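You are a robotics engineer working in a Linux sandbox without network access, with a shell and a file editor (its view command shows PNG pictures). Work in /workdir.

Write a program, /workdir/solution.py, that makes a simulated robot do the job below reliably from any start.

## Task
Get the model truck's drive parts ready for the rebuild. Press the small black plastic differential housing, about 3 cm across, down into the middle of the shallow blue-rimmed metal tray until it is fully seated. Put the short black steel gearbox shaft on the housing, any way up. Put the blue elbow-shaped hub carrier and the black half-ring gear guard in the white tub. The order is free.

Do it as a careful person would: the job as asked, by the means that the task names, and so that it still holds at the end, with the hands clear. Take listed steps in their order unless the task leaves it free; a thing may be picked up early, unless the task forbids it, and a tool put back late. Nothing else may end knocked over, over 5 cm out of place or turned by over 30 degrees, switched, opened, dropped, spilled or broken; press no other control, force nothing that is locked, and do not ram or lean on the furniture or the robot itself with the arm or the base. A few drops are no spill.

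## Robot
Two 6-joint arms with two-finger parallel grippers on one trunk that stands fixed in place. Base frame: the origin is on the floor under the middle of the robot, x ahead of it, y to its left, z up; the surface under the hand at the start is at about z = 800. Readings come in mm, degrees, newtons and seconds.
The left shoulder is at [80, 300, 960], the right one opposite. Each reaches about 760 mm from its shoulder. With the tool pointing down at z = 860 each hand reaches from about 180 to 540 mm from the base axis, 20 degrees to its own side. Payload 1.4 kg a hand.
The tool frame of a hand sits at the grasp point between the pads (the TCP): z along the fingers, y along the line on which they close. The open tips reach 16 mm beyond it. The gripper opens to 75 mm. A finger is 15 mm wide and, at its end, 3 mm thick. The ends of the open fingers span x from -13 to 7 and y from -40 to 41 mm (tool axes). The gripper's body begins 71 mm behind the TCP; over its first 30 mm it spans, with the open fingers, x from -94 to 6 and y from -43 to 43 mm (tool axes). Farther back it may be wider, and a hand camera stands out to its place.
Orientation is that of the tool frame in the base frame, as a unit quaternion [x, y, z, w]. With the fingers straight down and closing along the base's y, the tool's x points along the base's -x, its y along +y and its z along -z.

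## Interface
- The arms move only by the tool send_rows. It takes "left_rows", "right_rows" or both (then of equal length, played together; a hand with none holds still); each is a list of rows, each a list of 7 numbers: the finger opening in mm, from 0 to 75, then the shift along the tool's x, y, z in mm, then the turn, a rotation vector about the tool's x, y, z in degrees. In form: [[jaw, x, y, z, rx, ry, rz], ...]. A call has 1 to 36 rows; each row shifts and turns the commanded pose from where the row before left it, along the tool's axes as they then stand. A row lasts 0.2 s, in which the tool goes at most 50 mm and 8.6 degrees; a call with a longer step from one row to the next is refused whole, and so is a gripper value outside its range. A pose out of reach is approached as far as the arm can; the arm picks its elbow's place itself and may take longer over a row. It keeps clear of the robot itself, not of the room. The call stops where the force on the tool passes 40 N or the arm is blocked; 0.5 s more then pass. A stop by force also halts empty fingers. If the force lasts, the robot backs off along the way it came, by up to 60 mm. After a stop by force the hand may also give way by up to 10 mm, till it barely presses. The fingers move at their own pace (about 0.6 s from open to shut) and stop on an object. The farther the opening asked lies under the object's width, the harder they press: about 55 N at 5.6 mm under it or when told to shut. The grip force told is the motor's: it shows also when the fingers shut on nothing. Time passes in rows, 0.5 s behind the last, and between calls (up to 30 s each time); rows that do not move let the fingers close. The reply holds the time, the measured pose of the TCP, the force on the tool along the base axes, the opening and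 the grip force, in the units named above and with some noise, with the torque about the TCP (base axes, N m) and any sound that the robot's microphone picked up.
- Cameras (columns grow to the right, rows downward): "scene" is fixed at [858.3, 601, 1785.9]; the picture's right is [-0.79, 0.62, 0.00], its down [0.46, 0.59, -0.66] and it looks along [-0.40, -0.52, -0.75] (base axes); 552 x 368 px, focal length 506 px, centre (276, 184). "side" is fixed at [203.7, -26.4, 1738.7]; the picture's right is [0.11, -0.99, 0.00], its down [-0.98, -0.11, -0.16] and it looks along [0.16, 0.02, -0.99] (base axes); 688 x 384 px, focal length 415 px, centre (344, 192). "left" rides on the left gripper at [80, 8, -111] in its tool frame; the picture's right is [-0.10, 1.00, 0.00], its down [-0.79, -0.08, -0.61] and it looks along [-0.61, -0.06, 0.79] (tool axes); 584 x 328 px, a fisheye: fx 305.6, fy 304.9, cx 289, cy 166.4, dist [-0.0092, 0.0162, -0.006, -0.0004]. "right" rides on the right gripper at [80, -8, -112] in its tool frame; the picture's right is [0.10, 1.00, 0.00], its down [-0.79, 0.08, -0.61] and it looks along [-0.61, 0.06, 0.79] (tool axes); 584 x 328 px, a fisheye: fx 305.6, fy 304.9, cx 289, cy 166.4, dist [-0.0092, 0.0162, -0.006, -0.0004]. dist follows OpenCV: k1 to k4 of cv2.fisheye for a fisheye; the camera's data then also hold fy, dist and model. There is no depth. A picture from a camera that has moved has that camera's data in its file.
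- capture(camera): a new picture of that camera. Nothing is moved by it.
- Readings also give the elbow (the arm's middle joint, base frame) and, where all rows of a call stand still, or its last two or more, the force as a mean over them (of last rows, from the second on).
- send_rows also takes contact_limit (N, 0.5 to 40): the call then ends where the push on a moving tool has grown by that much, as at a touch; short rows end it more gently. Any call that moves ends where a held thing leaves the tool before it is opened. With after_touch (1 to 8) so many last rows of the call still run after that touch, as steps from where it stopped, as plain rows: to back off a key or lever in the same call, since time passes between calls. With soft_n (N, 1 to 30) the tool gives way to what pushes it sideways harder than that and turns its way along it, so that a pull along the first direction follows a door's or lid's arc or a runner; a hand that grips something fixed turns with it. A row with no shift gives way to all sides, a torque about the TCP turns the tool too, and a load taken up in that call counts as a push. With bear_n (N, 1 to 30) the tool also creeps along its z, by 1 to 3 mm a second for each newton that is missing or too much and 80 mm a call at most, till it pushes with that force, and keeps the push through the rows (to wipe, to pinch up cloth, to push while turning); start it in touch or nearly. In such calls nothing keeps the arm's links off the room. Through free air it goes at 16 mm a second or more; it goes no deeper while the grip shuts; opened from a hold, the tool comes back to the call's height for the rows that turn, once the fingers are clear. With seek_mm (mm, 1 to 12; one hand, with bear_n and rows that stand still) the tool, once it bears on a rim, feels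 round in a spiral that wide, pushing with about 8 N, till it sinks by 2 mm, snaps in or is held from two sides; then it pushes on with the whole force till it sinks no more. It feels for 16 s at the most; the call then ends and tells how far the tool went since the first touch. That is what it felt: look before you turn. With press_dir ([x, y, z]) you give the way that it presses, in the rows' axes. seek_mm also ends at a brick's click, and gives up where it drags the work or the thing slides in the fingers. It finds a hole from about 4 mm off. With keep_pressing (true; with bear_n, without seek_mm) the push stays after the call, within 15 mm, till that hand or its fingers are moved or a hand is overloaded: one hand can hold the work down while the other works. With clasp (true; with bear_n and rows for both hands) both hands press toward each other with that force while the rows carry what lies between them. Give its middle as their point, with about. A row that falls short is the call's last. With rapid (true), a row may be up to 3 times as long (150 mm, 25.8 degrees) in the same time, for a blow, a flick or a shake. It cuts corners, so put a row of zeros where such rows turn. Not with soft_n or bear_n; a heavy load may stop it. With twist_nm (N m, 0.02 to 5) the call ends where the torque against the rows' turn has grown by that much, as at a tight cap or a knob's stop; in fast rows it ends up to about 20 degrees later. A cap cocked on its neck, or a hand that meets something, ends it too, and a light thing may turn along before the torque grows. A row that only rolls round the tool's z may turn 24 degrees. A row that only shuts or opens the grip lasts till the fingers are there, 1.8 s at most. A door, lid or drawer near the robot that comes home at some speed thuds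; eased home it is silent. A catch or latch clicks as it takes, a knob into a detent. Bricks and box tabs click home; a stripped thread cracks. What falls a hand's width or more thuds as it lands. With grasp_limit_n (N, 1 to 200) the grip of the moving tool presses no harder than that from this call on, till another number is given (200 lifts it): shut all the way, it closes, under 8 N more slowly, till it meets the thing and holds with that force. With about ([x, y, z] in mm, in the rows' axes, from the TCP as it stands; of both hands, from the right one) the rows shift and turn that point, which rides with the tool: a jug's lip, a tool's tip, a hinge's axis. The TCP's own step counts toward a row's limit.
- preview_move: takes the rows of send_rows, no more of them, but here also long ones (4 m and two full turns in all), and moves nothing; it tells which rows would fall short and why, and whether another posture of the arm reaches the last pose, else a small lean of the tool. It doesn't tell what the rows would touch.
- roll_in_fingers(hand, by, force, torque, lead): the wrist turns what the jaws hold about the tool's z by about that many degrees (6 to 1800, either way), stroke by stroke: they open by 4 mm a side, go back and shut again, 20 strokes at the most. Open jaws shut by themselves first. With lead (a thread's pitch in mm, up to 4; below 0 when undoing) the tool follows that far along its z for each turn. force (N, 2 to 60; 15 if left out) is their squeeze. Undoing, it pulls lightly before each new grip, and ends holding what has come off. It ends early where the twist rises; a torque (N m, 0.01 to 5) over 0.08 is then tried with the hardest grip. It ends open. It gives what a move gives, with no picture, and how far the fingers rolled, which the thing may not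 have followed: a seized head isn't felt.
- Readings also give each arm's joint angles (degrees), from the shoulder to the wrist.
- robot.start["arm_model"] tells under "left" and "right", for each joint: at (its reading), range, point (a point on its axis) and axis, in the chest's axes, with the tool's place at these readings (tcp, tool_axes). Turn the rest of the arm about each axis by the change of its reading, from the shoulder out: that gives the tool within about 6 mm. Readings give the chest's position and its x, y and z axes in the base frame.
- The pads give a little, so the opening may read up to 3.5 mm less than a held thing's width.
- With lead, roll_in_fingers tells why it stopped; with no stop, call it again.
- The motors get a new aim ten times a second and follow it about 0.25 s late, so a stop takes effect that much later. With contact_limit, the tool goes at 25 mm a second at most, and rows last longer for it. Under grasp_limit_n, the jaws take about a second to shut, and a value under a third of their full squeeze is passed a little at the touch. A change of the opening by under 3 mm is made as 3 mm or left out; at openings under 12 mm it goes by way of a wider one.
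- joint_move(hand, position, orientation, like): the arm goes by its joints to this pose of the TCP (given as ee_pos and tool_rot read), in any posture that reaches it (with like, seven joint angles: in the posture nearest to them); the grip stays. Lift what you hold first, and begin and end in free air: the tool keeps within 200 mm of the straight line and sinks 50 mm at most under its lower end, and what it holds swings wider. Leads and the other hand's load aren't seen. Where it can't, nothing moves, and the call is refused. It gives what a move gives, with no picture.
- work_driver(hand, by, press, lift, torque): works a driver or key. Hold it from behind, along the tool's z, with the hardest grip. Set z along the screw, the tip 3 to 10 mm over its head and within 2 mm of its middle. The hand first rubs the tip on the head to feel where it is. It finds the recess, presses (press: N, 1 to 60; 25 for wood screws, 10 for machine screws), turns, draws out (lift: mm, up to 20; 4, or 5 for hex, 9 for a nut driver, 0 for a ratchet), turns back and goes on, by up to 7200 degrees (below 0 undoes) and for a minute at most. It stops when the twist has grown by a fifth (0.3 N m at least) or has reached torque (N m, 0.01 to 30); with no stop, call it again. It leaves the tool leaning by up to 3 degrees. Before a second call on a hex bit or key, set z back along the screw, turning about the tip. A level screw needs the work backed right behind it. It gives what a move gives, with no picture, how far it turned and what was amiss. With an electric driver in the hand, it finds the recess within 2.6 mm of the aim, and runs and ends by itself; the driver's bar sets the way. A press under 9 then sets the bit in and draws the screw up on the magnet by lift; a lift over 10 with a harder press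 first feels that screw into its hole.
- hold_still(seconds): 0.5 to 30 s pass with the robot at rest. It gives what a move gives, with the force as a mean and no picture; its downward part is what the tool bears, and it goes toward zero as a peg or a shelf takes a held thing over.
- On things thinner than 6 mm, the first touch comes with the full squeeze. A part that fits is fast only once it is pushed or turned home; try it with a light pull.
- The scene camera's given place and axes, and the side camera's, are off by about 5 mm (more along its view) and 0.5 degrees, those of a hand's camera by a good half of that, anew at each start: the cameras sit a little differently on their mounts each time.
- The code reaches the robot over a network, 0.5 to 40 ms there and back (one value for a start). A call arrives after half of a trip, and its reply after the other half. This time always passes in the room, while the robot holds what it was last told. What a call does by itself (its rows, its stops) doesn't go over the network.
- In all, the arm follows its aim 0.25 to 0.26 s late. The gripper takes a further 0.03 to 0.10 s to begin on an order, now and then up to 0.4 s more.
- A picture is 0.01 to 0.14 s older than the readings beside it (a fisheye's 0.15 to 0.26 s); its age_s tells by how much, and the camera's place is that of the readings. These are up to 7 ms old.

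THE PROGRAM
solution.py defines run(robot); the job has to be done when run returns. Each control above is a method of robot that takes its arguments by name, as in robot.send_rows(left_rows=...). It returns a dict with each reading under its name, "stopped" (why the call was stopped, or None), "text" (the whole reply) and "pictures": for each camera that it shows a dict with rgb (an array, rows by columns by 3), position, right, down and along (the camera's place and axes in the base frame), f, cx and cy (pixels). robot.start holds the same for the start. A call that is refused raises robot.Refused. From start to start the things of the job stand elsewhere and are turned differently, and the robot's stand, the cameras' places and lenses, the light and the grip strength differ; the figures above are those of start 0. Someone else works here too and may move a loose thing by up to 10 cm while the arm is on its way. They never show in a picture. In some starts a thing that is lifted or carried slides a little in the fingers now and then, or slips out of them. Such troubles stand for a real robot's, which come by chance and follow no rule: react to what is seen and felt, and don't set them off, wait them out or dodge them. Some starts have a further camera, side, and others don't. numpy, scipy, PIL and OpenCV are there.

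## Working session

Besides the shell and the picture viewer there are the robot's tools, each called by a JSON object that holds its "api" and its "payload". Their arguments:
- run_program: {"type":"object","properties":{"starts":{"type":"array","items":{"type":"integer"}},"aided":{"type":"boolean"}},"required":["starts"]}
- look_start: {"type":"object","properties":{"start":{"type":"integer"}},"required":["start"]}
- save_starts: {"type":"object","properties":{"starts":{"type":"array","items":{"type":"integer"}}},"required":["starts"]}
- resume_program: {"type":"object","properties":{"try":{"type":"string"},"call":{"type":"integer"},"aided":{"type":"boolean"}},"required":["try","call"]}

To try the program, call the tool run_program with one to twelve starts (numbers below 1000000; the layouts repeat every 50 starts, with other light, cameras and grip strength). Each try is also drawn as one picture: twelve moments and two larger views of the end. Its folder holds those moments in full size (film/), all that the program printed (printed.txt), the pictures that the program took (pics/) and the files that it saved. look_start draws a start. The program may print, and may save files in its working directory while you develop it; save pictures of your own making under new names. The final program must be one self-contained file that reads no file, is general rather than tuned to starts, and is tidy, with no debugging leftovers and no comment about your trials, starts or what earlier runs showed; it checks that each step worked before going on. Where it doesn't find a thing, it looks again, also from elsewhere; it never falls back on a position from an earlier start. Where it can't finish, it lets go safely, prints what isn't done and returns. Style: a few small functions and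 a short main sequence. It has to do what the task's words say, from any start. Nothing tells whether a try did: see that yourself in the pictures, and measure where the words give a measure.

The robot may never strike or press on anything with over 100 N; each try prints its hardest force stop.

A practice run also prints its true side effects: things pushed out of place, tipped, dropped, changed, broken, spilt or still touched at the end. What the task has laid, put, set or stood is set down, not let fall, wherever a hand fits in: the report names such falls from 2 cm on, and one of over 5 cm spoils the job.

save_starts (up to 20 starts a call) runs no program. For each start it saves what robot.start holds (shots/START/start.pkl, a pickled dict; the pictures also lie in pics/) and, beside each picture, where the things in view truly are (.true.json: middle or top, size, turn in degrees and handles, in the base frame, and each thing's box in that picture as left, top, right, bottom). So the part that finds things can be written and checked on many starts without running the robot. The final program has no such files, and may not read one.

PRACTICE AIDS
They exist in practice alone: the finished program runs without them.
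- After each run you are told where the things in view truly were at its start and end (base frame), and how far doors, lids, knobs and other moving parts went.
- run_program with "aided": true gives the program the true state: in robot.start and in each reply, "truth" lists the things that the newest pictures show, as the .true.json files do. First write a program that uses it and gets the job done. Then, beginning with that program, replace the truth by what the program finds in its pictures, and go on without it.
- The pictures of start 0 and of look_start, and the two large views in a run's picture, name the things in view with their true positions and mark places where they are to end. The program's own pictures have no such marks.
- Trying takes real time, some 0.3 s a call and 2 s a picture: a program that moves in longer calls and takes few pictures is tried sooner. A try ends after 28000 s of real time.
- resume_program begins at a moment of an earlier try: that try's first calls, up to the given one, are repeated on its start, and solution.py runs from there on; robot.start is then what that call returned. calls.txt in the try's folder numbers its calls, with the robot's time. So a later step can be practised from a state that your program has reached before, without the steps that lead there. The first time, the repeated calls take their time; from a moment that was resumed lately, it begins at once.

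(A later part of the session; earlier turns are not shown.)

```bash
cd /workdir && cat src/c_see.py
```

```text
# ---------------------------------------------------------------- pictures

def blur(image, sigma):
    return cv2.GaussianBlur(image, (0, 0), sigma)


def wood_warmth(picture):
    """The ratio of red to blue that a camera gives the table, which fills most of its first picture."""
    red, _, blue = blur(picture['rgb'].astype(np.float32) + 1, 1.5).reshape(-1, 3).T
    warmth = (red / blue)[red > np.percentile(red, 40)]
    counts, edges = np.histogram(np.log(warmth), 24, (0.15, 1.1))
    return np.median(warmth[np.abs(np.log(warmth) - edges[counts.argmax()] - 0.02) < 0.1])


class View:
    """A hand camera's picture, with the camera's place and maps of what is not bare wood."""

    def __init__(self, arm, picture):
        self.picture, self.hand, self.q = picture, arm.hand, arm.q
        (self.at, self.axes), (p, R) = arm.camera(self.q), arm.pose()
        self.free = 1 - self.paint([piece @ R.T + p for piece in hand_pieces(arm.opening)], 3)
        self.held = {arm.load.name: compose(arm.stance()[:4], arm.load.pose)} if arm.load else {}
        self.maps = self.colour_maps(arm.warmth)

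    def lens_curve(self, angle):
        return np.polyval([*self.picture['dist'][::-1], 1], np.minimum(angle ** 2, 1.5))

    def pixels(self, points):
        c, v = self.picture, (points - self.at) @ self.axes
        r = np.hypot(v[..., 0], v[..., 1]) + 1e-9
        angle = np.arctan2(r, v[..., 2])
        uv = v[..., :2] * (angle * self.lens_curve(angle) / r)[..., None]
        return (uv * [c['f'], c['fy']] + [c['cx'], c['cy']]).astype(np.float32)

    def rays(self, pixels):
        """Directions in the camera's own axes."""
        c = self.picture
        uv = (pixels - [c['cx'], c['cy']]) / [c['f'], c['fy']]
        r = np.hypot(*uv.T) + 1e-9
        angle = r / self.lens_curve(r / self.lens_curve(r))
        return np.c_[uv * (np.sin(angle) / r)[:, None], np.cos(angle)]

    def paint(self, pieces, border=0):
        mask = np.zeros(self.picture['rgb'].shape[:2], np.float32)
        for piece in pieces:
            if ((piece - self.at) @ self.axes[:, 2]).max() > 0:
                outline = self.pixels((piece[:, None] + piece).reshape(-1, 3) / 2)
                cv2.fillConvexPoly(mask, cv2.convexHull(outline.round().astype(np.int32)), 1)
        return cv2.dilate(mask, np.ones((2 * border + 1,) * 2))

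    def colour_maps(self, usual):
        rgb = self.picture['rgb'].astype(np.float32) + 1
        red, blue, soft = rgb[..., 0], rgb[..., 2], blur(rgb, 1.5)
        warmth, grey = soft[..., 0] / soft[..., 2], usual / 1.45
        wood = np.median(soft[(np.abs(warmth / usual - 1) < 0.1) & (soft[..., 0] > 60)], axis=0)
        bare = (np.abs(warmth * wood[2] / wood[0] - 1) < 0.18) & (soft[..., 0] > 0.45 * wood[0])
        bare = cv2.erode(bare.astype(np.float32), np.ones((5, 5)))[..., None]
        ground = (blur(rgb * bare, 6) + 0.01 * wood) / (blur(bare, 6)[..., None] + 0.01)
        tint = 3 * red - 2 * blue * ground[..., 0] / ground[..., 2]
        unlike_wood = ramp(tint / blur(red, 0.8), 0.7, 0.15)
        blueness = ramp((blue * grey - 1.3 * red) / wood[0], 0.05, 0.25)
        return {'cover': np.maximum(ramp(red / ground[..., 0], 0.78, 0.3), unlike_wood), 'blue': blueness, 'light': rgb.max(2),
                'white': unlike_wood * (1 - blueness) * ramp(blue / wood[2], 0.6, 1.0),
                'black': unlike_wood * (1 - blueness) * ramp(red / ground[..., 0], 0.65, 0.45)}

    def evidence(self, name, things):
        """Where the picture could show this thing, how far the other things let each pixel count, and where it has the thing's colour."""
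        others = {other: pose for other, pose in {**things, **self.held}.items() if other != name}
        seen = self.maps['white' if name == 'tub' else 'cover'].copy()
        free = self.free * (1 - self.paint([piece for other in others for piece in placed(SCREENS[other], others[other])], 2))
        if name == 'tub':
            free *= 1 - self.maps['black']
        if 'tray' in others:
            inside = self.paint(placed(TRAY_MOUTH, others['tray'])) > 0
            if (inside * free).sum() > 50:
                light = self.maps['light'] / np.median(self.maps['light'][inside * free > 0])
                unlike_floor = np.maximum(ramp(light, 0.7, 0.45), ramp(light, 1.3, 1.6)) * (1 - self.maps['blue']) * inside
                seen[inside] = cv2.morphologyEx(unlike_floor, cv2.MORPH_CLOSE, np.ones((5, 5)))[inside]
            free *= np.maximum(inside, 1 - self.paint(placed(OUTLINES['tray'], others['tray']), 2))
        return np.dstack([seen, free, self.maps[COLOURS.get(name, ['cover'])[0]]])

    def glints(self, tray):
        """Where something in the tray is much brighter than its floor."""
        light = self.maps['light'] / np.median(self.maps['light'][self.paint(placed(TRAY_MOUTH, tray)) > 0])
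        inside = cv2.erode(self.paint(placed(OUTLINES['tray'], tray)), np.ones((3, 3))) * (1 - self.maps['blue'])
        return blur(ramp(light, 1.2, 1.7) * inside, 2 * self.picture['f'] / np.linalg.norm(self.at - tray[:3]))

    def sample(self, image, points):
        return cv2.remap(image, self.pixels(points), None, cv2.INTER_LINEAR)


class Patch:
    """An undistorted cut-out of a view's evidence around a point."""

    def __init__(self, view, evidence, centre, radius):
        distance = np.linalg.norm(centre - view.at)
        along = (centre - view.at) / distance
        right = np.cross(view.axes[:, 1], along)
        right /= np.linalg.norm(right)
        self.at, self.axes = view.at, np.c_[right, np.cross(along, right), along]
        self.f = min(view.picture['f'], 45 * distance / radius)
        self.half = int(radius * self.f / distance)
        v, u = np.mgrid[-self.half:self.half + 1, -self.half:self.half + 1] / self.f
        self.points = view.at + np.dstack([u, v, np.ones_like(u)]) @ self.axes.T
        self.seen, self.free, self.colour = np.moveaxis(view.sample(evidence, self.points), -1, 0)

    def draw(self, pieces):
        size = 2 * self.half + 1
        image = np.zeros((4 * size, 4 * size), np.uint8)
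        for piece in pieces:
            v = (piece - self.at) @ self.axes
            uv = (v[:, :2] / np.maximum(v[:, 2:], 10) * self.f + self.half) * 4 + 1.5
            cv2.fillConvexPoly(image, cv2.convexHull((uv * 16).astype(np.int32)), 255, shift=4)
        return blur(cv2.resize(image, (size, size), interpolation=cv2.INTER_AREA).astype(np.float32) / 255, 0.9)

    def compare(self, name, pose):
        """How badly the thing's outline and colour match at this pose, and how much of the outline is in sight."""
        drawn = self.draw(placed(OUTLINES[name], pose))
        near = cv2.dilate(drawn, np.ones((self.half // 4 | 1,) * 2))
        error = (drawn - self.seen) ** 2 * self.free
        areas = [((part * self.free).sum() + 1, part) for part in (drawn, near - drawn)]
        outline = sum((error * part).sum() / area for area, part in areas)
        colour = (drawn * self.free * self.colour).sum() / areas[0][0]
        in_sight = min(area / (part.sum() + 3) for area, part in areas)
        return outline + 0.3 * (ramp(colour, COLOURS[name][1], 0) + ramp(in_sight, 0.45, 0.25)), in_sight


def patches(shown, name, pose, count, least=0.45):
    """Cut-outs from the nearest views that have the thing in sight; shown pairs views with their evidence."""
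    centre, chosen = np.vstack(placed(OUTLINES[name], pose)).mean(0), []
    for view, evidence in sorted(shown, key=lambda pair: np.linalg.norm(pair[0].at - centre)):
        patch = Patch(view, evidence, centre, RADIUS[name] * 1.2 + 8)
        if patch.compare(name, pose)[1] > least:
            chosen.append(patch)
        if len(chosen) == count:
            break
    return chosen


def mismatch(cutouts, name, pose):
    return np.mean([patch.compare(name, pose)[0] for patch in cutouts]) + 0.1 / len(cutouts) if cutouts else 1.0


def fit(cutouts, name, start, spread=(10, 10, 0.01, 30)):
    """The pose at which the thing's outline matches the cut-outs best; spread tells how freely it may leave the start."""
    def misfit(change):
        pieces = placed(OUTLINES[name], start + change)
        return np.concatenate([((p.draw(pieces) - p.seen) * p.free).ravel() for p in cutouts] + [change / spread])
    change = np.zeros(4)
    for _ in range(12):
        J = np.array([(misfit(change + d) - misfit(change - d)) / (2 * d.sum()) for d in np.diag([0.4, 0.4, 0.4, 1.5])])
        step = np.linalg.solve(J @ J.T, -J @ misfit(change))
        change += 1.3 * step
        if np.abs(step).max() < 0.1:
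            break
    return start + change


def best_turn(cutouts, name, spot):
    """The thing's best mismatch and pose on a spot, whichever way it is turned."""
    middle, score = np.r_[BLOB_MIDDLE.get(name, (0, 0)), 0, 0], lambda pose: mismatch(cutouts, name, pose)
    for tries in (1, 3):
        turned = compose(spot + grid([0], [0], [0], range(0, 360, 360 if name == 'tub' else 20)), -middle)
        pose = min((fit(cutouts, name, guess) for guess in sorted(turned, key=score)[:tries]), key=score)
        spot = compose(pose, middle)
    return score(pose), pose


def mosaic(shown, points):
    """The evidence of all views at these points, nearer views counting more."""
    total, weights = np.zeros((3, *points.shape[:-1]), np.float32), 1e-3
    for view, evidence in shown:
        values = np.moveaxis(view.sample(evidence, points), -1, 0)
        weight = values[1] * (300 / np.linalg.norm(points - view.at, axis=-1)) ** 4
        total, weights = total + weight * values, weights + weight
    return total / weights


def search(views, name, things):
    """Looks for a thing all over the work area. Gives its pose, or None."""
    shown = [(view, view.evidence(name, things)) for view in views]
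    height = np.vstack(OUTLINES[name])[:, 2].mean()
    points = grid(np.arange(140, 790, 3), np.arange(-360, 360, 3), [TABLE + height]).reshape(-1, 240, 3)
    (seen, _, colour), size = mosaic(shown, points), RADIUS[name] / 9
    blobs = (blur(seen, size) - 1.3 * blur(seen, 2.5 * size)) * np.sqrt(blur(colour, 2.5 * size))
    peaks = (blobs == cv2.dilate(blobs, np.ones((9, 9)))) & (blobs > 0.003) & (np.abs(points[..., 1]) < 340)
    score, pose = MATCH[name], None
    for spot in [np.array([x, y, TABLE, 0]) for x, y, _ in points[peaks][np.argsort(-blobs[peaks])[:8]]]:
        if score > 0.15:
            score, pose = min((score, pose), best_turn(patches(shown, name, spot, 4), name, spot), key=lambda pair: pair[0])
    TRACE('search', name, score, pose)
    return pose if pose is None else fit(patches(shown, name, pose, 6), name, pose)


def refit(views, name, start, things):
    """The pose near the start that the views give a thing, and how badly the last of them matches; None if it is out of sight.

    One hand's views also give the height at which that hand will find the thing.
    """
    cutouts = [patches([(view, view.evidence(name, things))], name, start, 1, 0.25) for view in views]
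    one_hand = len({view.hand for view in views}) == 1
    pose = fit(sum(cutouts, []), name, start, (5, 5, 0.4 if one_hand and name != 'tub' else 0.01, 15))
    TRACE('refit', name, start, pose, mismatch(cutouts[-1], name, pose), len(views))
    return pose, mismatch(cutouts[-1], name, pose) if cutouts[-1] else None


BLOB_MIDDLE = {'shaft': (-7, 0), 'guard': (-4, 6), 'carrier': (-4, 0)}
COLOURS = {'tub': ('white', 0.5), 'tray': ('blue', 0.1), 'carrier': ('blue', 0.3), 'guard': ('black', 0.22),
           'housing': ('black', 0.15), 'shaft': ('black', 0.06)}
MATCH = {'tub': 0.3, 'tray': 0.25, 'carrier': 0.3, 'guard': 0.35, 'housing': 0.3, 'shaft': 0.3}


# ---------------------------------------------------------------- calibration

# Likely errors of an arm: its joints' zeros, its place, its camera's turn and place; and those of a single reading.
PRIOR = np.repeat([0.3, 4, 2, 0.3, 2.5], 3)
JITTER = np.array([0.07, 0.03, 0.03, 0.05, 0.1, 0.05])
OPEN_TIPS = np.array([[4.6, 39.4, 13.3], [4.6, -39.4, 13.3]])


def feature_pairs(views):
    """Features seen in two views: the numbers of both views, and the rays from both."""
    sift, features, pairs = cv2.SIFT_create(contrastThreshold=0.02), [], []
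    for view in views:
        grey = (255 * (cv2.cvtColor(view.picture['rgb'], cv2.COLOR_RGB2GRAY) / 255) ** 0.7).astype(np.uint8)
        keys, marks = sift.detectAndCompute(grey, cv2.erode(view.free.astype(np.uint8), np.ones((15, 15))))
        features.append((view.rays(np.array([key.pt for key in keys]) - 0.25), np.sqrt(marks / marks.sum(1, keepdims=True))))
    for a, (rays_a, marks_a) in enumerate(features):
        for b, (rays_b, marks_b) in enumerate(features[:a]):
            likeness = marks_a @ marks_b.T
            best, (second, first) = likeness.argmax(1), np.partition(likeness, -2, 1)[:, -2:].T
            good = (1 - first < 0.56 * (1 - second)) & (likeness.argmax(0)[best] == np.arange(len(best)))
            pairs.append(np.c_[np.tile([a, b], (good.sum(), 1)), rays_a[good], rays_b[best[good]]])
    return np.vstack(pairs)


def fingertip_rays(arm, views):
    """The directions in which an arm's camera sees its open fingertips: they stay covered in all its pictures."""
    covered = np.percentile([view.maps['cover'] for view in views], 20, axis=0) > 0.5
    pixels = np.argwhere(cv2.morphologyEx(covered.astype(np.uint8), cv2.MORPH_OPEN, np.ones((3, 3))))[:, ::-1]
    view = views[0]
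    tips = [np.average(pixels, 0, (np.hypot(*(pixels - near).T) < 25) * np.exp((near[1] - pixels[:, 1]) / 3))
            for near in view.pixels(view.at + (OPEN_TIPS - arm.lens) @ arm.lens_axes @ view.axes.T)]
    return view.rays(np.array(tips))


def crossing(pairs, at, axes):
    """The angle by which the two rays of each pair miss each other, and the point where they come closest."""
    a, b = pairs[:, :2].astype(int).T
    u, v, base = apply(axes[a], pairs[:, 2:5]), apply(axes[b], pairs[:, 5:]), at[b] - at[a]
    m, n, normal = np.cross(base, u), np.cross(base, v), np.cross(u, v)
    miss = np.degrees((m * v).sum(1) / np.sqrt((m * m + n * n).sum(1)))
    return miss, at[a] + u * ((n * normal).sum(1) / ((normal * normal).sum(1) + 1e-9))[:, None]


def sightings(views, things):
    """The things as single views show them: the numbers of the view and of the thing, and the ray to its foot."""
    rows = []
    for k, (name, pose) in enumerate(things.items()):
        for i, view in enumerate(views):
            cutouts = patches([(view, view.evidence(name, things))], name, pose, 1, 0.75)
            ray = (fit(cutouts, name, pose, (10, 10, 0.01, 0.01))[:3] - view.at) @ view.axes
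            if np.linalg.norm(ray) < 450 and mismatch(cutouts, name, [*view.at + view.axes @ ray, pose[3]]) < 0.35:
                rows.append([i, k, *ray / np.linalg.norm(ray)])
    return np.reshape(rows, (-1, 5))


def scatter(sights, at, axes):
    """How far each ray to a thing's foot passes from the point on the table where all rays to that foot meet."""
    i, k = sights[:, :2].astype(int).T
    ways = apply(axes[i], sights[:, 2:])
    lengths = (TABLE - at[i, 2]) / ways[:, 2]
    weights = (k[:, None] == k) * (ways[:, 2] / lengths) ** 2
    feet = weights @ (at[i] + ways * lengths[:, None]) / weights.sum(1, keepdims=True)
    return np.cross(ways, feet - at[i]).ravel()


def calibrate(arms, views, pairs, things):
    """Finds the arms' errors that make the views agree with each other; roughly at first, finely once things are known."""
    readings, sights, shared = np.array([view.q for view in views]), sightings(views, things), len(arms) * len(PRIOR)
    owned = [np.array([view.hand == arm.hand for view in views]) for arm in arms]
    tips = np.vstack([fingertip_rays(arm, [view for view in views if view.hand == arm.hand]) for arm in arms])

    def cameras(unknowns):
        q = readings + np.resize(unknowns[shared:], readings.shape) * JITTER
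        at, axes = np.zeros((len(views), 3)), np.zeros((len(views), 3, 3))
        for arm, own, errors in zip(arms, owned, unknowns[:shared].reshape(len(arms), -1)):
            arm.correct(errors * PRIOR)
            at[own], axes[own] = arm.camera(q[own])
        return at, axes

    def cost(unknowns, scale):
        at, axes = cameras(unknowns)
        ways = np.vstack([(OPEN_TIPS - arm.lens) @ arm.lens_axes for arm in arms])
        at_tips = np.cross(tips, ways / np.linalg.norm(ways, axis=1, keepdims=True)).ravel()
        miss = np.r_[crossing(pairs, at, axes)[0] / scale, scatter(sights, at, axes) / (4 * scale), np.tile(at_tips / 0.002, 8)]
        return np.r_[np.sign(miss) * np.sqrt(2 * np.log1p(miss ** 2 / 2)), unknowns]

    unknowns = np.concatenate([arm.errors / PRIOR for arm in arms])
    for scale in (0.25,) if things else (2, 0.7, 0.25):
        unknowns = least_squares(cost, unknowns, args=(scale,), method='lm', ftol=1e-4).x
    pairs = pairs[np.abs(crossing(pairs, *cameras(unknowns))[0]) < 0.5]
    unknowns = least_squares(cost, np.r_[unknowns, np.zeros(readings.size)], args=(0.08,), method='lm', ftol=1e-3).x
    at, axes = cameras(unknowns)
    for i, view in enumerate(views):
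        view.at, view.axes = at[i], axes[i]
    miss, points = crossing(pairs, at, axes)
    TRACE('calibrate', unknowns[:shared].reshape(2, -1) * PRIOR, len(sights))
    return points[np.abs(miss) < 0.15]
```

```bash
cd /workdir && cat src/d_plan.py src/e_job.py
```

```text
# ---------------------------------------------------------------- planning

def grasps(*rows):
    """Rows of the fingertips' x, y, z and heading in the thing's frame and its width there, each also turned round."""
    return np.array([(x, y, z, heading + flip, width) for x, y, z, heading, width in rows for flip in (0, 180)], float)


GRASPS = {'carrier': grasps((-3, 1, 8, 0, 31), (-7, 13, 8, 90, 24)),
          'guard': grasps(*[(*arc(19.6, 4.5, -5.7, [angle])[0], 13, angle + 90, 4) for angle in range(20, 200, 40)]),
          'housing': np.array([(4, 1.5, 4.5, 0, 14.3), (0, 1.5, 4.5, 180, 14.3)]),
          'shaft': grasps((-8, 0, 5, 0, 8.8))}
BASES = {'carrier': 'tub', 'guard': 'tub', 'housing': 'tray', 'shaft': 'housing'}
SHAFT_SEAT = np.array([4, -0.5, 12.5, 180])
TILTS = np.array([0, 10, 20, 27, 34, 40, 45, 49])
PLAY_TO_TAKE, PLAY_TO_LEAVE, HOVER = 16, 8, 70
Load = namedtuple('Load', 'name pose tilt width')


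def clearance(stances, opening, points):
    """How far the hand stays from the points, and its camera from the table, at each stance."""
    gaps = []
    for chunk in np.array_split(stances, len(stances) // 200 + 1):
        p, R = pointing(chunk)
        v = np.moveaxis((points - p[:, None]) @ R, -1, 0)
        back, thick = (np.interp(v[Z], FINGER[:, 0], column) for column in FINGER.T[1:])
        beyond = [[np.maximum(0.7 * (back - v[X]), v[X] - 6), 0.9 * (np.abs(v[Y]) - opening / 2 - thick), np.abs(v[Z] + 26) - 42]]
        beyond += [[np.maximum(low[i] - v[i], v[i] - high[i]) for i in range(3)] for low, high in BOXES]
        beyond = np.array(beyond, np.float32)
        gap = np.linalg.norm(np.maximum(beyond, 0), axis=1) + np.minimum(beyond.max(1), 0)
        gaps.append(np.minimum(gap.min((0, 2), initial=50), (p + R @ CAMERA_CHIN)[:, Z] - TABLE))
    return np.concatenate(gaps)


def distance(points, others):
    """The level distance from each point to the nearest of the others."""
    return cKDTree(others[:, :2]).query(points[..., :2])[0]


def stances_for(poses, grasp, tilts):
    tips = compose(np.reshape(poses, (-1, 4)), grasp[:4])
    return np.c_[np.repeat(tips, np.size(tilts), 0), np.tile(tilts, len(tips))]


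def effort(scene, arm, name, poses, holds, tilts, play):
    """What it costs the arm to hold the thing at each pose, by each grasp, at each tilt; infinite where it can't."""
    points, costs = scene.obstacles(name), []
    points = points[distance(points, poses) < 60 + 2 * (points[:, 2] - TABLE)]
    for grasp in holds:
        stances = stances_for(poses, grasp, tilts)
        margin = np.minimum(arm.margin(stances, grasp[4] + play), arm.margin(arm.raised(stances, HOVER)) + 3)
        gap = np.full(len(stances), -np.inf)
        gap[margin > 0] = clearance(stances[margin > 0], grasp[4] + play, points)
        cost = 11 * np.exp(-np.maximum(margin, 0) / 7) + 12 * np.exp(-np.maximum(gap, -5) / 4) + (stances[:, 4] / 35) ** 2
        costs.append(np.where(gap > -5, cost, np.inf).reshape(len(poses), -1))
    return np.stack(costs, 1)


def tub_places(scene, name):
    """Poses in the tub, best on its floor and beside what is already there, and a cost for each."""
    outline = edge_points(OUTLINES[name]) * [1, 1, 0]
    poses = grid(range(-30, 31, 6), range(-30, 31, 6), [TUB_FLOOR], range(0, 360, 20))
    feet = poses[:, None, :3] + outline @ turn(Z, poses[:, 3]).transpose(0, 2, 1)
    inside = np.hypot(feet[..., 0], feet[..., 1]).max(1) < TUB_FLOOR_RADIUS - 2
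    poses, feet = poses[inside], feet[inside]
    costs = 2 * ramp(np.hypot(*feet.mean(1)[:, :2].T), 25, 0)
    for other, pose in scene.stowed.items():
        on_top = distance(feet, edge_points(placed(OUTLINES[other], pose))).min(1) < 2
        poses[on_top, 2] += 6
        costs = 3.0 * on_top
    drops = ((2, 0), (8, 1), (15, 3), (28, 15), (40, 30))
    return np.vstack([poses + [0, 0, drop, 0] for drop, _ in drops]), np.concatenate([costs + cost for _, cost in drops])


def end_places(scene, name):
    """Poses in which the thing may end, relative to its base, and a cost for each."""
    if name == 'housing':
        return grid([0], [0], [TRAY_FLOOR], range(0, 360, 10)), 0
    return (SHAFT_SEAT[None], 0) if name == 'shaft' else tub_places(scene, name)


def free_places(scene, name):
    """Poses on bare table, well away from other things, from which the thing can be taken anew."""
    spots = grid(range(280, 480, 20), range(-160, 161, 20), [TABLE], [0])
    room = distance(spots, scene.obstacles(name))
    spots = spots[np.argsort(np.hypot(spots[:, 0] - 380, spots[:, 1]) / 8 - np.minimum(room, 70))[:4]]
    return (spots[:, None] + grid([0], [0], [0], range(0, 360, 15))).reshape(-1, 4)


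def plan(scene, name, aside_only=False):
    """The arm, grasp and tilt for the thing's next move, and its base and place: where it ends, or on the table on the way."""
    base, spots, options = BASES[name], free_places(scene, name), []
    ends, penalty = end_places(scene, name)

    def reach(arm, holds, tilts):
        aside = effort(scene, arm, name, spots, holds, tilts, PLAY_TO_TAKE)
        if aside_only:
            return aside + np.inf, aside
        home = effort(scene, arm, name, compose(scene.things[base], ends), holds, tilts, PLAY_TO_LEAVE)
        return home + np.reshape(penalty, (-1, 1, 1)), aside

    tables = {arm: reach(arm, GRASPS[name], TILTS) for arm in scene.arms}
    onward = np.min([(aside + (0 if aside_only else home.min(0))).min((1, 2)) for home, aside in tables.values()], 0)
    for arm in [arm for arm in scene.arms if arm.load] or scene.arms:
        if arm.load:
            holds, tilts, taking = np.r_[relative(np.zeros(4), arm.load.pose), arm.load.width][None], [arm.load.tilt], 0
            home, aside = reach(arm, holds, tilts)
        else:
            holds, tilts, (home, aside) = GRASPS[name], TILTS, tables[arm]
            taking = effort(scene, arm, name, scene.things[name][None], holds, tilts, PLAY_TO_TAKE)
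            taking += [[4 * scene.failures[arm.hand, *grasp]] for grasp in holds]
        for target, places, costs in ((base, ends, home), (None, spots, aside + onward[:, None, None] + 3)):
            i, j, k = np.unravel_index((costs + taking).argmin(), costs.shape)
            options.append(((costs + taking).min(), arm, holds[j], tilts[k], target, places[i]))
    cost, *choice = min(options, key=lambda option: option[0])
    TRACE('plan', name, cost, *choice)
    if np.isinf(cost):
        raise Setback(f'the {name} cannot be brought to the {base}')
    return choice


def vantage(arm, spot):
    """The stance from which the arm's camera looks down on a spot most steeply."""
    x, y = spot[:2] - shoulder(arm.hand)[:2]
    above = np.r_[spot[:2], TABLE + 105, np.degrees(np.arctan2(y, x))]
    stances = np.array([[*compose(above, [-back, 0, 0, 0]), tilt]
                        for tilt, back in ((0, 13), (10, 32), (18, 50), (25, 70), (30, 90), (30, 120), (30, 150), (30, 200))])
    return stances[np.argmax(np.minimum(arm.margin(stances), 10))]


# ---------------------------------------------------------------- finding things

# Stances of the left hand; the right hand's are their mirror images.
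PARKED = np.array([290, 390, 940, 20, 0])
SURVEY = np.array([(330, 230, 967, -30, 0), (230, 100, 957, -50, -5), (300, -10, 937, -15, 5), (420, -40, 937, 10, 20),
                   (500, 40, 937, -40, 20), (480, 160, 947, -90, 10), (380, 130, 917, -130, 5), (350, 50, 910, -75, 25),
                   (430, 80, 910, -25, 35), (400, 100, 910, 40, 10), (450, 150, 927, 0, 10), (300, 150, 910, 10, 20)])


def mirrored(arm, stance):
    return stance * [1, SIDE[arm.hand], 1, SIDE[arm.hand], 1]


class Scene:
    """The arms, and what is known about the table."""

    def __init__(self, robot):
        self.arms = [Arm(robot, hand) for hand in SIDE]
        self.things, self.stowed, self.clutter = {}, {}, np.zeros((0, 3))
        self.seatings, self.failures, self.refusal = 0, Counter(), robot.Refused

    def obstacles(self, name=None):
        pieces = [placed(SOLIDS[other], pose) for other, pose in self.things.items() if other != name]
        if 'tub' in self.things:
            pieces += [placed(SOLIDS[other], compose(self.things['tub'], pose)) for other, pose in self.stowed.items()]
        return np.vstack([self.clutter, *map(edge_points, pieces)])

    def missing(self):
        held = [arm.load.name for arm in self.arms if arm.load]
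        return [name for name in OUTLINES if name not in [*self.things, *self.stowed, *held]]

    def in_tray(self, name):
        return 'tray' in self.things and (np.abs(relative(self.things[name], self.things['tray'])[:2]) < [34, 24]).all()


def glide(scene, arm, stance):
    """Takes the hand to a stance by the lowest way that clears everything."""
    arm.recover()
    start, points = arm.stance(), scene.obstacles()
    for height in range(int(TABLE + 45), 950, 15):
        corners = [arm.raised(end, max(height - end[2], 0)) for end in (start, stance)]
        route = arm.route(corners)
        route = route[route[:, 2] > height - 3]
        under = points[distance(points, route) < 55] if len(route) else points[:0]
        if clearance(route, 40, points).min(initial=50) > 18 and under[:, 2].max(initial=0) < route[:, 2].min(initial=height) - 28:
            break
    arm.go([*corners, stance], still=2)


def park(scene, arm):
    if np.linalg.norm((arm.stance() - mirrored(arm, PARKED))[:3]) > 30:
        glide(scene, arm, mirrored(arm, PARKED))


def travel(scene, arm, stance):
    park(scene, scene.arms[arm is scene.arms[0]])
    glide(scene, arm, stance)


def look_from(scene, arm, stance):
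    travel(scene, arm, stance)
    if not arm.load and arm.jaw < 75:
        arm.grip(75)
    return arm.look()


def find_missing(scene, views):
    for name in scene.missing():
        pose = search(views, name, scene.things)
        if pose is not None:
            scene.things[name] = pose
            pose[2] += TRAY_FLOOR * (name != 'tray' and scene.in_tray(name))


def map_clutter(scene, views, points):
    """Notes what else covers the table, and the points that rise above it there."""
    shown = [(view, view.evidence('clutter', scene.things)) for view in views]
    cells = grid(range(150, 830, 8), range(-420, 420, 8), [TABLE])
    cells = cells[mosaic(shown, cells[None])[0][0] > 0.7] + 6 * UP
    points = points[(points[:, 2] > TABLE + 12) & (points[:, 2] < TABLE + 200) & (points[:, 0] > 450)]
    points = points[(distance(points, cells) < 6) & (cKDTree(points).query(points, 3)[0][:, 2] < 12)]
    known = scene.obstacles()
    scene.clutter = np.vstack([part[distance(part, known) > 10] for part in (cells, points)])


def survey(scene):
    """Looks over the table with both hands, calibrates the arms, and finds the things."""
    views = [look_from(scene, arm, mirrored(arm, stance)) for arm in scene.arms for stance in SURVEY]
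    pairs = feature_pairs(views)
    for _ in range(2):
        points, scene.things = calibrate(scene.arms, views, pairs, scene.things), {}
        find_missing(scene, views)
    map_clutter(scene, views, points)
    TRACE('survey', scene)


def look_again(scene, names):
    """Looks around the busy hand, then from more and more places, till it has found the things. Gives those that stay missing."""
    views, arms = [], sorted(scene.arms, key=lambda arm: arm.stance()[2])
    rounds = [(arm, [vantage(arm, arms[0].stance()[:2] + [0, side]) for side in (-35, 35)]) for arm in arms]
    rounds += [(arm, mirrored(arm, SURVEY[first::2])) for first in (1, 0) for arm in arms[::1 - 2 * first]]
    for arm, stances in rounds:
        if set(names) & set(scene.missing()):
            views += [look_from(scene, arm, stance) for stance in stances]
            find_missing(scene, views)
    return [name for name in names if name in scene.missing()]


def locate(scene, name, views):
    """Corrects a thing's pose by new pictures. What lies in the tray goes with the tray."""
    old, moved = scene.things[name], [other for other in scene.things if other == name or name == 'tray' and scene.in_tray(other)]
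    new, badness = refit(views, name, old, scene.things)
    if badness is None:
        return
    poses = {other: compose(new, relative(scene.things.pop(other), old)) for other in moved}
    if badness > 0.6 or np.linalg.norm((new - old)[:2]) > 10:
        raise Setback(f'the {name} is not where it was')
    scene.things.update(poses)


def inspect(scene, arm, name):
    """Looks down on a thing with this hand and then the other, and corrects its pose."""
    arms = sorted(scene.arms, key=lambda other: other is not arm)
    views = [look_from(scene, other, vantage(other, scene.things[name])) for other in arms]
    locate(scene, name, views)
    return views


# ---------------------------------------------------------------- the job

GRIP_FORCE, PRESS_FORCE = 14, 28
STAGES = (HOVER, 30, 18, 10)


def approach(scene, arm, guide, target, heights):
    """Comes down on a stance in stages; at each, a look at the guiding thing corrects the target."""
    views = []
    travel(scene, arm, arm.raised(target(), heights[0] + 15))
    for height in heights:
        arm.go(arm.raised(target(), height), step=max(height / 8, 1), still=1)
        if guide:
            views.append(arm.look())
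            locate(scene, guide, views)
    if heights[-1] > 10:
        arm.go(arm.raised(target(), 10), step=8)


def let_go(arm, width):
    bottom, arm.load = arm.stance(), None
    arm.grip(width + PLAY_TO_LEAVE)
    arm.go(arm.raised(bottom, 20), step=2.5)


def pick(scene, name, arm, grasp, tilt):
    arm.jaw, delicate = grasp[4] + PLAY_TO_TAKE, BASES[name] != 'tub'
    scene.failures[arm.hand, *grasp] += 1

    def target():
        return stances_for(scene.things[name], grasp, tilt)[0]

    approach(scene, arm, 'tray' if scene.in_tray(name) else name, target, STAGES if delicate else STAGES[:2])
    arm.land(target(), *((2.5, 2.5) if delicate else (4, 3)))
    arm.steady()
    spot = compose(scene.things.pop(name), grasp[:4])
    ahead = relative(arm.stance()[:4], spot)[X]
    arm.grip(0, grasp_limit_n=GRIP_FORCE)
    above = arm.stance()[Z] - spot[Z]
    TRACE('gripped', arm, name, grasp, ahead, above)
    if arm.opening < SHUT or above > 3 + 2 * (not delicate) or delicate and abs(arm.opening - grasp[4]) > 4:
        let_go(arm, grasp[4] + 8)
        raise Setback(f'missed the {name}')
    arm.load = Load(name, relative(np.zeros(4), grasp[:4]) - [ahead, 0, above, 0], tilt, max(arm.opening, grasp[4]))
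    arm.go(arm.raised(arm.stance(), 30), step=8, still=1)
    TRACE('lifted', arm, arm.look())
    scene.failures[arm.hand, *grasp] -= 1


def place(scene, arm, base, pose):
    """Sets the load down at a pose that is given relative to a base, or to the room if there is none."""
    load = arm.load

    def end():
        return compose(scene.things[base], pose) if base else pose

    def target():
        return stances_for(end(), relative(np.zeros(4), load.pose), load.tilt)[0] + [0, 0, 2 * (base == 'tray'), 0, 0]

    if base == 'tub':
        locate(scene, base, [look_from(scene, arm, vantage(arm, scene.things[base]))])
        approach(scene, arm, base, target, [95 - pose[2]])
        arm.land(target(), 4, 4)
    else:
        approach(scene, arm, 'tray' if base == 'housing' else base, target, STAGES if base else STAGES[1:2])
        arm.land(target(), 1.3 if base else 6, 1.5 if base == 'housing' else 3)
    TRACE('placed', arm, load.name)
    if base == 'tray':
        arm.press(PRESS_FORCE)
        scene.seatings += 1
    scene.things[load.name] = compose(arm.stance()[:4], load.pose) * [1, 1, 0, 1] + [0, 0, end()[2], 0]
    let_go(arm, load.width)
    if base == 'tub':
        scene.stowed[load.name] = relative(scene.things.pop(load.name), scene.things[base]) * [1, 1, 0, 1] + [0, 0, TUB_FLOOR, 0]
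        arm.go(arm.raised(target(), 95 - pose[2]), step=15)
    TRACE('released', arm, load.name)


def shows_in_tub(scene, arm, name):
    views, seen = inspect(scene, arm, 'tub'), 0
    for view in views:
        mouth = cv2.erode(view.paint(placed(OUTLINES['tub'], scene.things['tub'])), np.ones((9, 9)))
        seen += (mouth * view.free * view.maps[COLOURS[name][0]]).sum()
    TRACE('in tub', name, seen)
    return seen > 40


def check_tub(scene, arm, name):
    """The thing's colour has to show in the tub; if the wall hides it, it must not be anywhere else."""
    if not shows_in_tub(scene, arm, name):
        pose = scene.stowed.pop(name)
        if look_again(scene, [name]):
            scene.stowed[name] = pose


def check_housing(scene, arm):
    locate(scene, 'housing', inspect(scene, arm, 'tray'))


def check_shaft(scene, arm):
    """The shaft's bright collar has to show on top of the housing to both hands."""
    views = inspect(scene, arm, 'tray')
    spots = compose(scene.things['housing'], grid(range(-17, 1), range(-4, 5), range(16, 23), [0]))[None, :, :3]
    glint = np.min([view.sample(view.glints(scene.things['tray']), spots) for view in views], 0).max()
    TRACE('shaft', glint)
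    if glint < 0.4:
        del scene.things['shaft']
        raise Setback('the shaft does not lie on the housing')


def is_done(scene, name):
    if BASES[name] == 'tub':
        return name in scene.stowed
    if name not in scene.things or BASES[name] not in scene.things:
        return False
    x, y, z, _ = relative(scene.things[name], scene.things[BASES[name]])
    return scene.seatings and np.hypot(x, y) < 3 + min(scene.seatings, 4) if name == 'housing' else z > 7


def advance(scene, name):
    """Brings the thing one move nearer to its place, and checks how it has come to lie."""
    for arm in scene.arms:
        arm.recover()
    lost = look_again(scene, (name, BASES[name]))
    if lost == [name] and BASES[name] == 'tub' and shows_in_tub(scene, scene.arms[0], name):
        scene.stowed[name] = np.array([0, 0, TUB_FLOOR, 0])
        return
    if lost:
        raise Setback('cannot see the ' + ' or the '.join(lost))
    if not any(arm.load for arm in scene.arms):
        pick(scene, name, *plan(scene, name)[:3])
    arm, _, _, base, pose = plan(scene, name)
    place(scene, arm, base, pose)
    if base == 'tub':
        check_tub(scene, arm, name)
    elif base == 'tray':
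        check_housing(scene, arm)
    elif base == 'housing':
        check_shaft(scene, arm)


def put_aside(scene):
    for arm in scene.arms:
        if arm.load:
            place(scene, arm, None, plan(scene, arm.load.name, aside_only=True)[-1])


def withdraw(scene):
    for arm in scene.arms:
        park(scene, arm)


def attempt(scene, step, *details):
    try:
        step(scene, *details)
        return True
    except (Setback, scene.refusal) as setback:
        print(setback)


def insist(scene, step):
    return any(attempt(scene, step) for _ in range(3))


def work_on(scene, name):
    for _ in range(4):
        if not is_done(scene, name) and (name != 'shaft' or is_done(scene, 'housing')):
            attempt(scene, advance, name)
    insist(scene, put_aside)


def run(robot):
    scene = Scene(robot)
    if insist(scene, survey):
        for name in 2 * ('guard', 'carrier', 'housing', 'shaft'):
            work_on(scene, name)
    insist(scene, withdraw)
    for name in BASES:
        print(f'The {name} is', 'in its place.' if is_done(scene, name) else 'NOT in its place.')
```

```bash
cd /workdir && cat dev/build.py dev/wrap.py dev/faults.py dev/sum.py dev/rep.py dev/ed.py; ls runs | tail -8; grep -h DROP runs/040*/trace.txt | cut -c1-220
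```

```text
import glob
open('/workdir/dev/core.py','w').write(''.join(open(f).read() for f in sorted(glob.glob('/workdir/src/*.py'))))
"""dev wrapper: logs, truth comparison"""
import sys; sys.path.insert(0,'/workdir/dev')
import build, core, pickle, time, traceback, numpy as np
from kin import Logged
np.set_printoptions(suppress=True,linewidth=220,precision=1)
TN={'tub':('screw tub',0),'tray':('blue parts tray top',0),'carrier':('blue hub carrier',0),'guard':('gear guard',0),'housing':('differential housing',-45),'shaft':('gearbox shaft',-62)}
def truth(r):
    T={t['name']+(' top' if 'top' in t else ''):t for t in r.get('truth',[])}; out={}
    for k,(n,dy) in TN.items():
        if n in T: t=T[n]; P=t.get('centre',t.get('top')); out[k]=np.array([P[0],P[1],t['foot_top_z'][0] if 'centre' in t else P[2]-2,t['yaw']+dy,t.get('tilt',0)],float)
    if 'shaft' in out: out['shaft'][:4]=core.compose(out['shaft'][:4],[0,.75,0,0])
    return out
class Robot(Logged):
    def __init__(s,r): super().__init__(r); s.T=truth(r.start); s.n=0; s.pics=0; s.last=r.start
    def __getattr__(s,n):
        f=Logged.__getattr__(s,n)
        def g(**k):
            r=f(**k); s.n+=1
            s.T.update(truth(r))
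            if n=='capture': s.pics+=1
            else:
                s.last=r
                ex=[l for l in r['text'].split('\n') if not l.startswith(('t:','left','right','chest'))and l.strip()]
                if ex and (r['stopped'] or any(w in ' '.join(ex) for w in ('ound','lick','hud'))): print('  !',s.n,r['stopped'],' '.join(ex)[:200])
            return r
        return g
def err(robot,name,p):
    if name not in robot.T or p is None: return ''
    t=robot.T[name]; e=p-t[:4]; e[3]=core.wrap(e[3]) if name!='tub' else 0
    return f'err {e} tilt {t[4]:.0f}'
def tracer(robot):
    def T(k,*a):
        tag=f'c{robot.n} p{robot.pics-1}'
        if k=='survey':
            sc=robot.scene=a[0]; print(tag,'survey',*[f'{n} {(p-robot.T[n][:4])[:2] if robot.T else p}' for n,p in sc.things.items()]); robot.note(kind='survey',things=dict(sc.things),clutter=sc.clutter)
        elif k=='calibrate': robot.note(kind='cal',errors=a[0])
        elif k=='search': print(tag,'search',a[0],'%.2f'%a[1],a[2],err(robot,a[0],a[2])) if robot.pics>24 or a[1]>.2 else None
        elif k=='plan': print(tag,'PLAN',a[0],round(a[1],1),a[2].hand,*a[3:])
        elif k=='refit':
            print(tag,' refit',a[0],'s %.2f'%a[3],err(robot,a[0],a[2])); robot.note(kind='refit',name=a[0],start=a[1],pose=a[2],truth=dict(robot.T),things=dict(robot.scene.things))
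        elif k=='land': print(tag,' land',np.array(a))
        elif k=='gripped': print(tag,' gripped b%.0f'%a[0].q[2],a[0].opening,np.array(a[3:]),inhand(robot,a[0],a[1],core.relative(np.zeros(4),a[2])-[a[3],0,a[4],0]))
        elif k=='pressed': print(tag,' pressed %.0f'%a[1],robot.last[a[0].hand+'_force'])
        elif k=='lifted': robot.note(kind='lifted',load=tuple(a[0].load)); print(tag,' lifted',a[0].opening,inhand(robot,a[0],a[0].load.name,a[0].load.pose))
        elif k=='placed': robot.note(kind='placed',load=tuple(a[0].load),stance=a[0].stance()); print(tag,' placed b%.0f'%a[0].q[2],a[0].opening,inhand(robot,a[0],a[1],a[0].load.pose))
        elif k=='released' and robot.T:
            b=core.BASES[a[1]]; robot.note(kind='released',name=a[1],truth=dict(robot.T))
            print(tag,' released',a[1],'rel',core.relative(robot.T[a[1]][:4],robot.T[b][:4]),'tilt',robot.T[a[1]][4])
        elif k=='shaft': robot.note(kind='shaft',things=dict(robot.scene.things)); print(tag,' glint %.2f'%a[0])
        else: print(tag,' ',k,*a)
    return T
def inhand(robot,arm,name,pose):
    if name not in robot.T: return ''
    e=core.relative(robot.T[name][:4],arm.stance()[:4])-pose; e[3]=core.wrap(e[3]); return f'{e} tilt {robot.T[name][4]:.0f}'
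def run(robot,main=None):
    sys.stdout=open('trace.txt','w',buffering=1); robot=Robot(robot); core.TRACE=tracer(robot); t0=time.time()
    try: (main or core.run)(robot)
    except Exception: traceback.print_exc(file=sys.stdout)
    finally: robot.save(); print('calls',robot.n,'pics',robot.pics,'t',robot.last['t'],'real %.0f'%(time.time()-t0))
"""fault injection for practice"""
import os, re, numpy as np, wrap, core
def number(): return int(re.search(r'start(\d+)',os.getcwd())[1])
def only(names):
    def main(robot):
        scene=core.Scene(robot); core.insist(scene,core.survey)
        for name in 2*names: core.work_on(scene,name)
        core.insist(scene,core.withdraw)
        for name in names: print(f'The {name} is', 'in its place.' if core.is_done(scene, name) else 'NOT in its place.')
    return main
def shaft_off(robot):
    """the first laying of the shaft goes wrong"""
    seat=core.SHAFT_SEAT.copy(); n=number(); place=core.place
    off=[(0,6.5,0,0),(0,-6.5,0,0),(3,7,0,15),(-3,-7,0,-15),(11,0,0,0),(-7,0,0,0)][n%6]; state=[0]
    def bad(scene,arm,base,pose):
        if base=='housing' and not state[0]: state[0]=1; pose=pose+off; print('FAULT',off)
        place(scene,arm,base,pose)
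    core.place=bad
    try: wrap.run(robot,only(('housing','shaft')))
    finally: core.place=place
def slack(arm,lift=0):
    """lets the load slip the way the gripper does"""
    w=arm.opening; arm.load=None; arm.jaw=w+3.2; arm.send([arm.aim],still=1); arm.jaw=0.; arm.send([arm.aim],still=1)
def drops(robot):
    rng=np.random.default_rng(number())
    def main(robot):
        scene=core.Scene(robot); core.survey(scene)
        def once(scene,name):
            for a in scene.arms: a.recover()
            if core.look_again(scene,[name]): raise core.Setback('lost')
            arm,grasp,tilt=core.plan(scene,name)[:3]; core.pick(scene,name,arm,grasp,tilt)
            h=rng.choice([25,25,50,90]); s=arm.stance(); arm.go(arm.raised(s,800+grasp[2]+h-s[2]),step=10,still=1)
            before=robot.T[name].copy(); slack(arm); arm.go(arm.raised(arm.stance(),40),still=2)
            for side in (-35,35): core.look_from(scene,arm,core.vantage(arm,robot.T[name][:2]+[0,side]))
            t=robot.T[name]; print('DROP',name,'h',h,'tilt',tilt,'->',core.relative(t[:4],s[:4])[:2],'rest',t[4],'foot',t[2]); robot.note(kind='drop',name=name,truth=dict(robot.T),things=dict(scene.things))
            if t[4]>12:
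                other=scene.arms[arm is scene.arms[0]]
                for side in (-35,35): core.look_from(scene,other,core.vantage(other,t[:2]+[0,side]))
                robot.note(kind='tumbled',name=name,truth=dict(robot.T),things=dict(scene.things)); scene.things[name]=t[:4]*[1,1,0,1]+[0,0,800,0]; return True
            scene.things[name]=t[:4].copy()
        for name in ('housing','shaft','carrier','guard'):
            for i in range(4):
                try:
                    if once(scene,name): break
                except core.Setback as e: print(e)
    wrap.run(robot,main)
import sys,glob,re
for d in sorted(sum([glob.glob(f'/workdir/runs/{a}*') for a in sys.argv[1:]],[])):
    print('==',d.split('/')[-1]); out=''
    for l in open(d+'/trace.txt'):
        l=re.sub(r'\s+',' ',l).strip().replace('[ ','[').replace(' ]',']').replace('. ',' ').replace('.]',']'); m=re.match(r'(c\d+) p\d+ (.*)',l)
        if not m:
            if 'is in its place' not in l: out+='\n  * '+(l[:110] if l.startswith('!') else l[:200])
            continue
        c,l=m.groups(); w=l.split()
        if w[0]=='refit':
            if float(w[3])>.45: out+=f' | BAD {c} {l}'
        elif w[0]=='land': out+=' L'
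        elif w[0]=='PLAN': t=re.search(r'\] (\d+) (\w+) \[(.*)\]',l); out+=f'\n {c} {w[1]} {w[2]} {w[3][0]} t{t[1]} {t[2]}'+(' z'+t[3].split()[2] if t[2]=='tub' else '') if t else '\n '+l
        elif w[0] in('survey','lifted'): pass
        elif w[0]=='pressed': out+=' press '+w[1]
        else: out+=' | '+l.replace('gripped','G').replace('placed','P').replace('released ','').replace(' tilt ',' t')
    print(out.strip('\n'))
"""replay a wrap log offline: views (with calibration as in the run), truth at each picture"""
import sys; sys.path.insert(0,'/workdir/dev')
import build, core, pickle, time
from core import *
from wrap import truth
from data import show
np.set_printoptions(suppress=True,linewidth=220,precision=1)
core.TRACE=lambda *a:None
class R: Refused=KeyError
def replay(run,survey=True):
    L=pickle.load(open(f'/workdir/runs/{run}/log.pkl','rb')); r=R(); r.start=L[0][2]; arms={h:Arm(r,h) for h in SIDE}; V=[]; T=truth(r.start); notes=[]
    cal=[k['errors'] for n,k,_ in L if n=='note' and k['kind']=='cal']
    if cal:
        for a,e in zip(arms.values(),cal[-1]): a.correct(e)
    for n,k,rep in L:
        if n=='send_rows':
            for h,a in arms.items():
                if h+'_rows' in k: a.read(rep)
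        if n=='capture' and k['camera'] in SIDE:
            h=k['camera']; T={**T,**truth(rep)}; v=View(arms[h],rep['pictures'][h]); v.T=T; v.stance=arms[h].stance(); v.tool=arms[h].pose(); v.opening=arms[h].opening; V.append(v)
        if n=='note': notes.append((len(V)-1,k))
    return arms,V,notes
def gam(im,g=.65): return (255*(im/255)**g)
def outline(v,pieces,im,z=1,col=(255,0,0),off=(0,0)):
    for pc in pieces:
        cv2.polylines(im,[cv2.convexHull((((v.pixels(pc)-off)+.5)*z-.5).round().astype(np.int32))],True,col,1)
def crop(v,centre,r=40,size=240,draw=(),key=None):
    c=v.pixels(np.array(centre,float)); h=int(r*305/np.linalg.norm(centre-v.at)); x0,y0=(c-h).astype(int)
    src=gam(v.picture['rgb']).astype('u1') if key is None else (np.dstack([key]*3)*255).astype('u1')
    z=size/(2*h); im=cv2.warpAffine(src,np.array([[z,0,(-x0+.5)*z-.5],[0,z,(-y0+.5)*z-.5]]),(size,size),flags=cv2.INTER_CUBIC)
    for pcs,col in draw: outline(v,pcs,im,z,col,(x0,y0))
    return im
def sub(f,a,b):
    s=open(f).read(); assert s.count(a)==1,(f,a,s.count(a)); open(f,'w').write(s.replace(a,b))
def between(f,a,b,new):
    s=open(f).read(); i=s.index(a); j=s.index(b,i); open(f,'w').write(s[:i]+new+s[j:])
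A,B,C,D,J=['/workdir/src/'+n+'.py' for n in('a_base','b_arm','c_see','d_plan','e_job')]
038_start39
039_start26
040_start32
040_start36
040_start38
040_start50
040_start54
040_start65
DROP housing h 90 tilt 20 -> [ 8.3 18.9] rest 180.0 foot 800.0
DROP shaft h 25 tilt 10 -> [-9.7 -2.9] rest 0.0 foot 800.0
DROP shaft h 90 tilt 10 -> [-9.6  0.5] rest 0.0 foot 800.0
DROP shaft h 50 tilt 10 -> [-9.9 -1.1] rest 0.0 foot 800.0
DROP shaft h 25 tilt 10 -> [-9.8 -1.3] rest 0.0 foot 800.0
DROP carrier h 25 tilt 27 -> [11.1 -0.6] rest 0.0 foot 800.0
DROP carrier h 25 tilt 27 -> [11.5 -2.8] rest 0.0 foot 800.0
DROP carrier h 25 tilt 27 -> [ 1.  -0.6] rest 0.0 foot 800.0
DROP carrier h 50 tilt 27 -> [0.5 1.8] rest 0.0 foot 800.0
DROP guard h 50 tilt 34 -> [-15.5 -18.9] rest 0.0 foot 800.0
DROP guard h 25 tilt 34 -> [-75.8  -7.1] rest 22.0 foot 799.0
DROP housing h 25 tilt 27 -> [2.8 6. ] rest 0.0 foot 800.0
DROP housing h 25 tilt 27 -> [-2.   3.1] rest 0.0 foot 800.0
DROP housing h 25 tilt 27 -> [0.7 7. ] rest 0.0 foot 800.0
DROP housing h 25 tilt 27 -> [-12.   12.8] rest 66.0 foot 785.0
DROP shaft h 25 tilt 0 -> [8.6 4.5] rest 45.0 foot 790.0
DROP carrier h 90 tilt 20 -> [-24.  -16.3] rest 0.0 foot 800.0
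DROP carrier h 90 tilt 20 -> [-29.4 -12.5] rest 0.0 foot 800.0
DROP carrier h 25 tilt 10 -> [-13.1 -11. ] rest 0.0 foot 800.0
DROP carrier h 90 tilt 10 -> [ -6.1 -25.8] rest 0.0 foot 800.0
DROP guard h 50 tilt 34 -> [ -0.9 -14.9] rest 0.0 foot 800.0
DROP guard h 25 tilt 34 -> [  5.8 -22.6] rest 0.0 foot 800.0
DROP guard h 50 tilt 34 -> [  7.3 -18.7] rest 0.0 foot 800.0
DROP guard h 90 tilt 34 -> [-42.3 -36.8] rest 112.0 foot 787.0
DROP housing h 25 tilt 40 -> [ -5. -24.] rest 66.0 foot 785.0
DROP shaft h 25 tilt 20 -> [-7.   1.7] rest 0.0 foot 800.0
DROP shaft h 25 tilt 20 -> [-7.5  1.5] rest 0.0 foot 800.0
DROP shaft h 25 tilt 20 -> [-7.4  1.7] rest 0.0 foot 800.0
DROP shaft h 25 tilt 20 -> [-6.5 15.8] rest 135.0 foot 790.0
DROP carrier h 50 tilt 27 -> [-5.2 -2.4] rest 0.0 foot 800.0
DROP carrier h 25 tilt 27 -> [-14.1  -2.7] rest 0.0 foot 800.0
DROP carrier h 50 tilt 20 -> [1.7 1. ] rest 90.0 foot 800.0
DROP guard h 25 tilt 27 -> [-6.5 22.8] rest 0.0 foot 800.0
DROP guard h 90 tilt 27 -> [-16.1  16.2] rest 98.0 foot 790.0
DROP housing h 90 tilt 0 -> [-0.3  1.6] rest 0.0 foot 800.0
DROP housing h 90 tilt 0 -> [-1.4  1.8] rest 0.0 foot 800.0
DROP housing h 50 tilt 0 -> [1.3 0.5] rest 0.0 foot 800.0
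DROP housing h 90 tilt 0 -> [-17.1   7.8] rest 0.0 foot 800.0
DROP shaft h 90 tilt 20 -> [6.5 0.6] rest 0.0 foot 800.0
DROP shaft h 50 tilt 10 -> [4.9 1.4] rest 0.0 foot 800.0
DROP shaft h 25 tilt 10 -> [12.1  4.1] rest 45.0 foot 790.0
DROP carrier h 90 tilt 27 -> [-78.1  -1.8] rest 178.0 foot 799.0
DROP guard h 90 tilt 20 -> [ 6.  13.3] rest 0.0 foot 800.0
DROP guard h 25 tilt 20 -> [-10.2   9.1] rest 0.0 foot 800.0
DROP guard h 25 tilt 40 -> [-14.  -34.6] rest 0.0 foot 800.0
DROP guard h 50 tilt 40 -> [ -9.2 -15.1] rest 0.0 foot 800.0
DROP housing h 25 tilt 34 -> [-13.9 -13.4] rest 0.0 foot 800.0
DROP housing h 25 tilt 34 -> [  4.4 -12.1] rest 0.0 foot 800.0
DROP housing h 25 tilt 34 -> [-12.5  -6.2] rest 0.0 foot 800.0
DROP housing h 50 tilt 10 -> [ -3.4 -26.2] rest 115.0 foot 787.0
DROP shaft h 50 tilt 0 -> [8.2 4. ] rest 0.0 foot 800.0
DROP shaft h 25 tilt 0 -> [7.9 3.1] rest 0.0 foot 800.0
DROP shaft h 90 tilt 0 -> [5.4 1.2] rest 0.0 foot 800.0
DROP shaft h 50 tilt 0 -> [7.8 3.2] rest 0.0 foot 800.0
DROP carrier h 90 tilt 10 -> [-1.1 -3.4] rest 0.0 foot 800.0
DROP carrier h 25 tilt 10 -> [ 5.1 -2.7] rest 0.0 foot 800.0
DROP carrier h 50 tilt 10 -> [-2.5 -0.1] rest 0.0 foot 800.0
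DROP carrier h 25 tilt 10 -> [-13.1  -3.9] rest 0.0 foot 800.0
DROP guard h 25 tilt 34 -> [ -4.6 -25.8] rest 0.0 foot 800.0
DROP guard h 50 tilt 40 -> [11.  -9.6] rest 0.0 foot 800.0
DROP guard h 25 tilt 34 -> [ -7.9 -22.1] rest 0.0 foot 800.0
DROP guard h 25 tilt 34 -> [  1.5 -20.3] rest 0.0 foot 800.0
DROP housing h 25 tilt 20 -> [ 2.  12.3] rest 66.0 foot 785.0
DROP shaft h 25 tilt 0 -> [-9.3  1.9] rest 0.0 foot 800.0
DROP shaft h 50 tilt 0 -> [-10.   -0.7] rest 0.0 foot 800.0
DROP shaft h 50 tilt 0 -> [-9.4  0.5] rest 0.0 foot 800.0
DROP shaft h 25 tilt 0 -> [-5.5  2.2] rest 0.0 foot 800.0
DROP carrier h 25 tilt 20 -> [12.1  3.8] rest 0.0 foot 800.0
DROP carrier h 90 tilt 20 -> [ 57.4 -26.4] rest 178.0 foot 799.0
DROP guard h 25 tilt 27 -> [-3.3 13.8] rest 0.0 foot 800.0
DROP guard h 90 tilt 27 -> [67.4 -4.7] rest 180.0 foot 800.0
```

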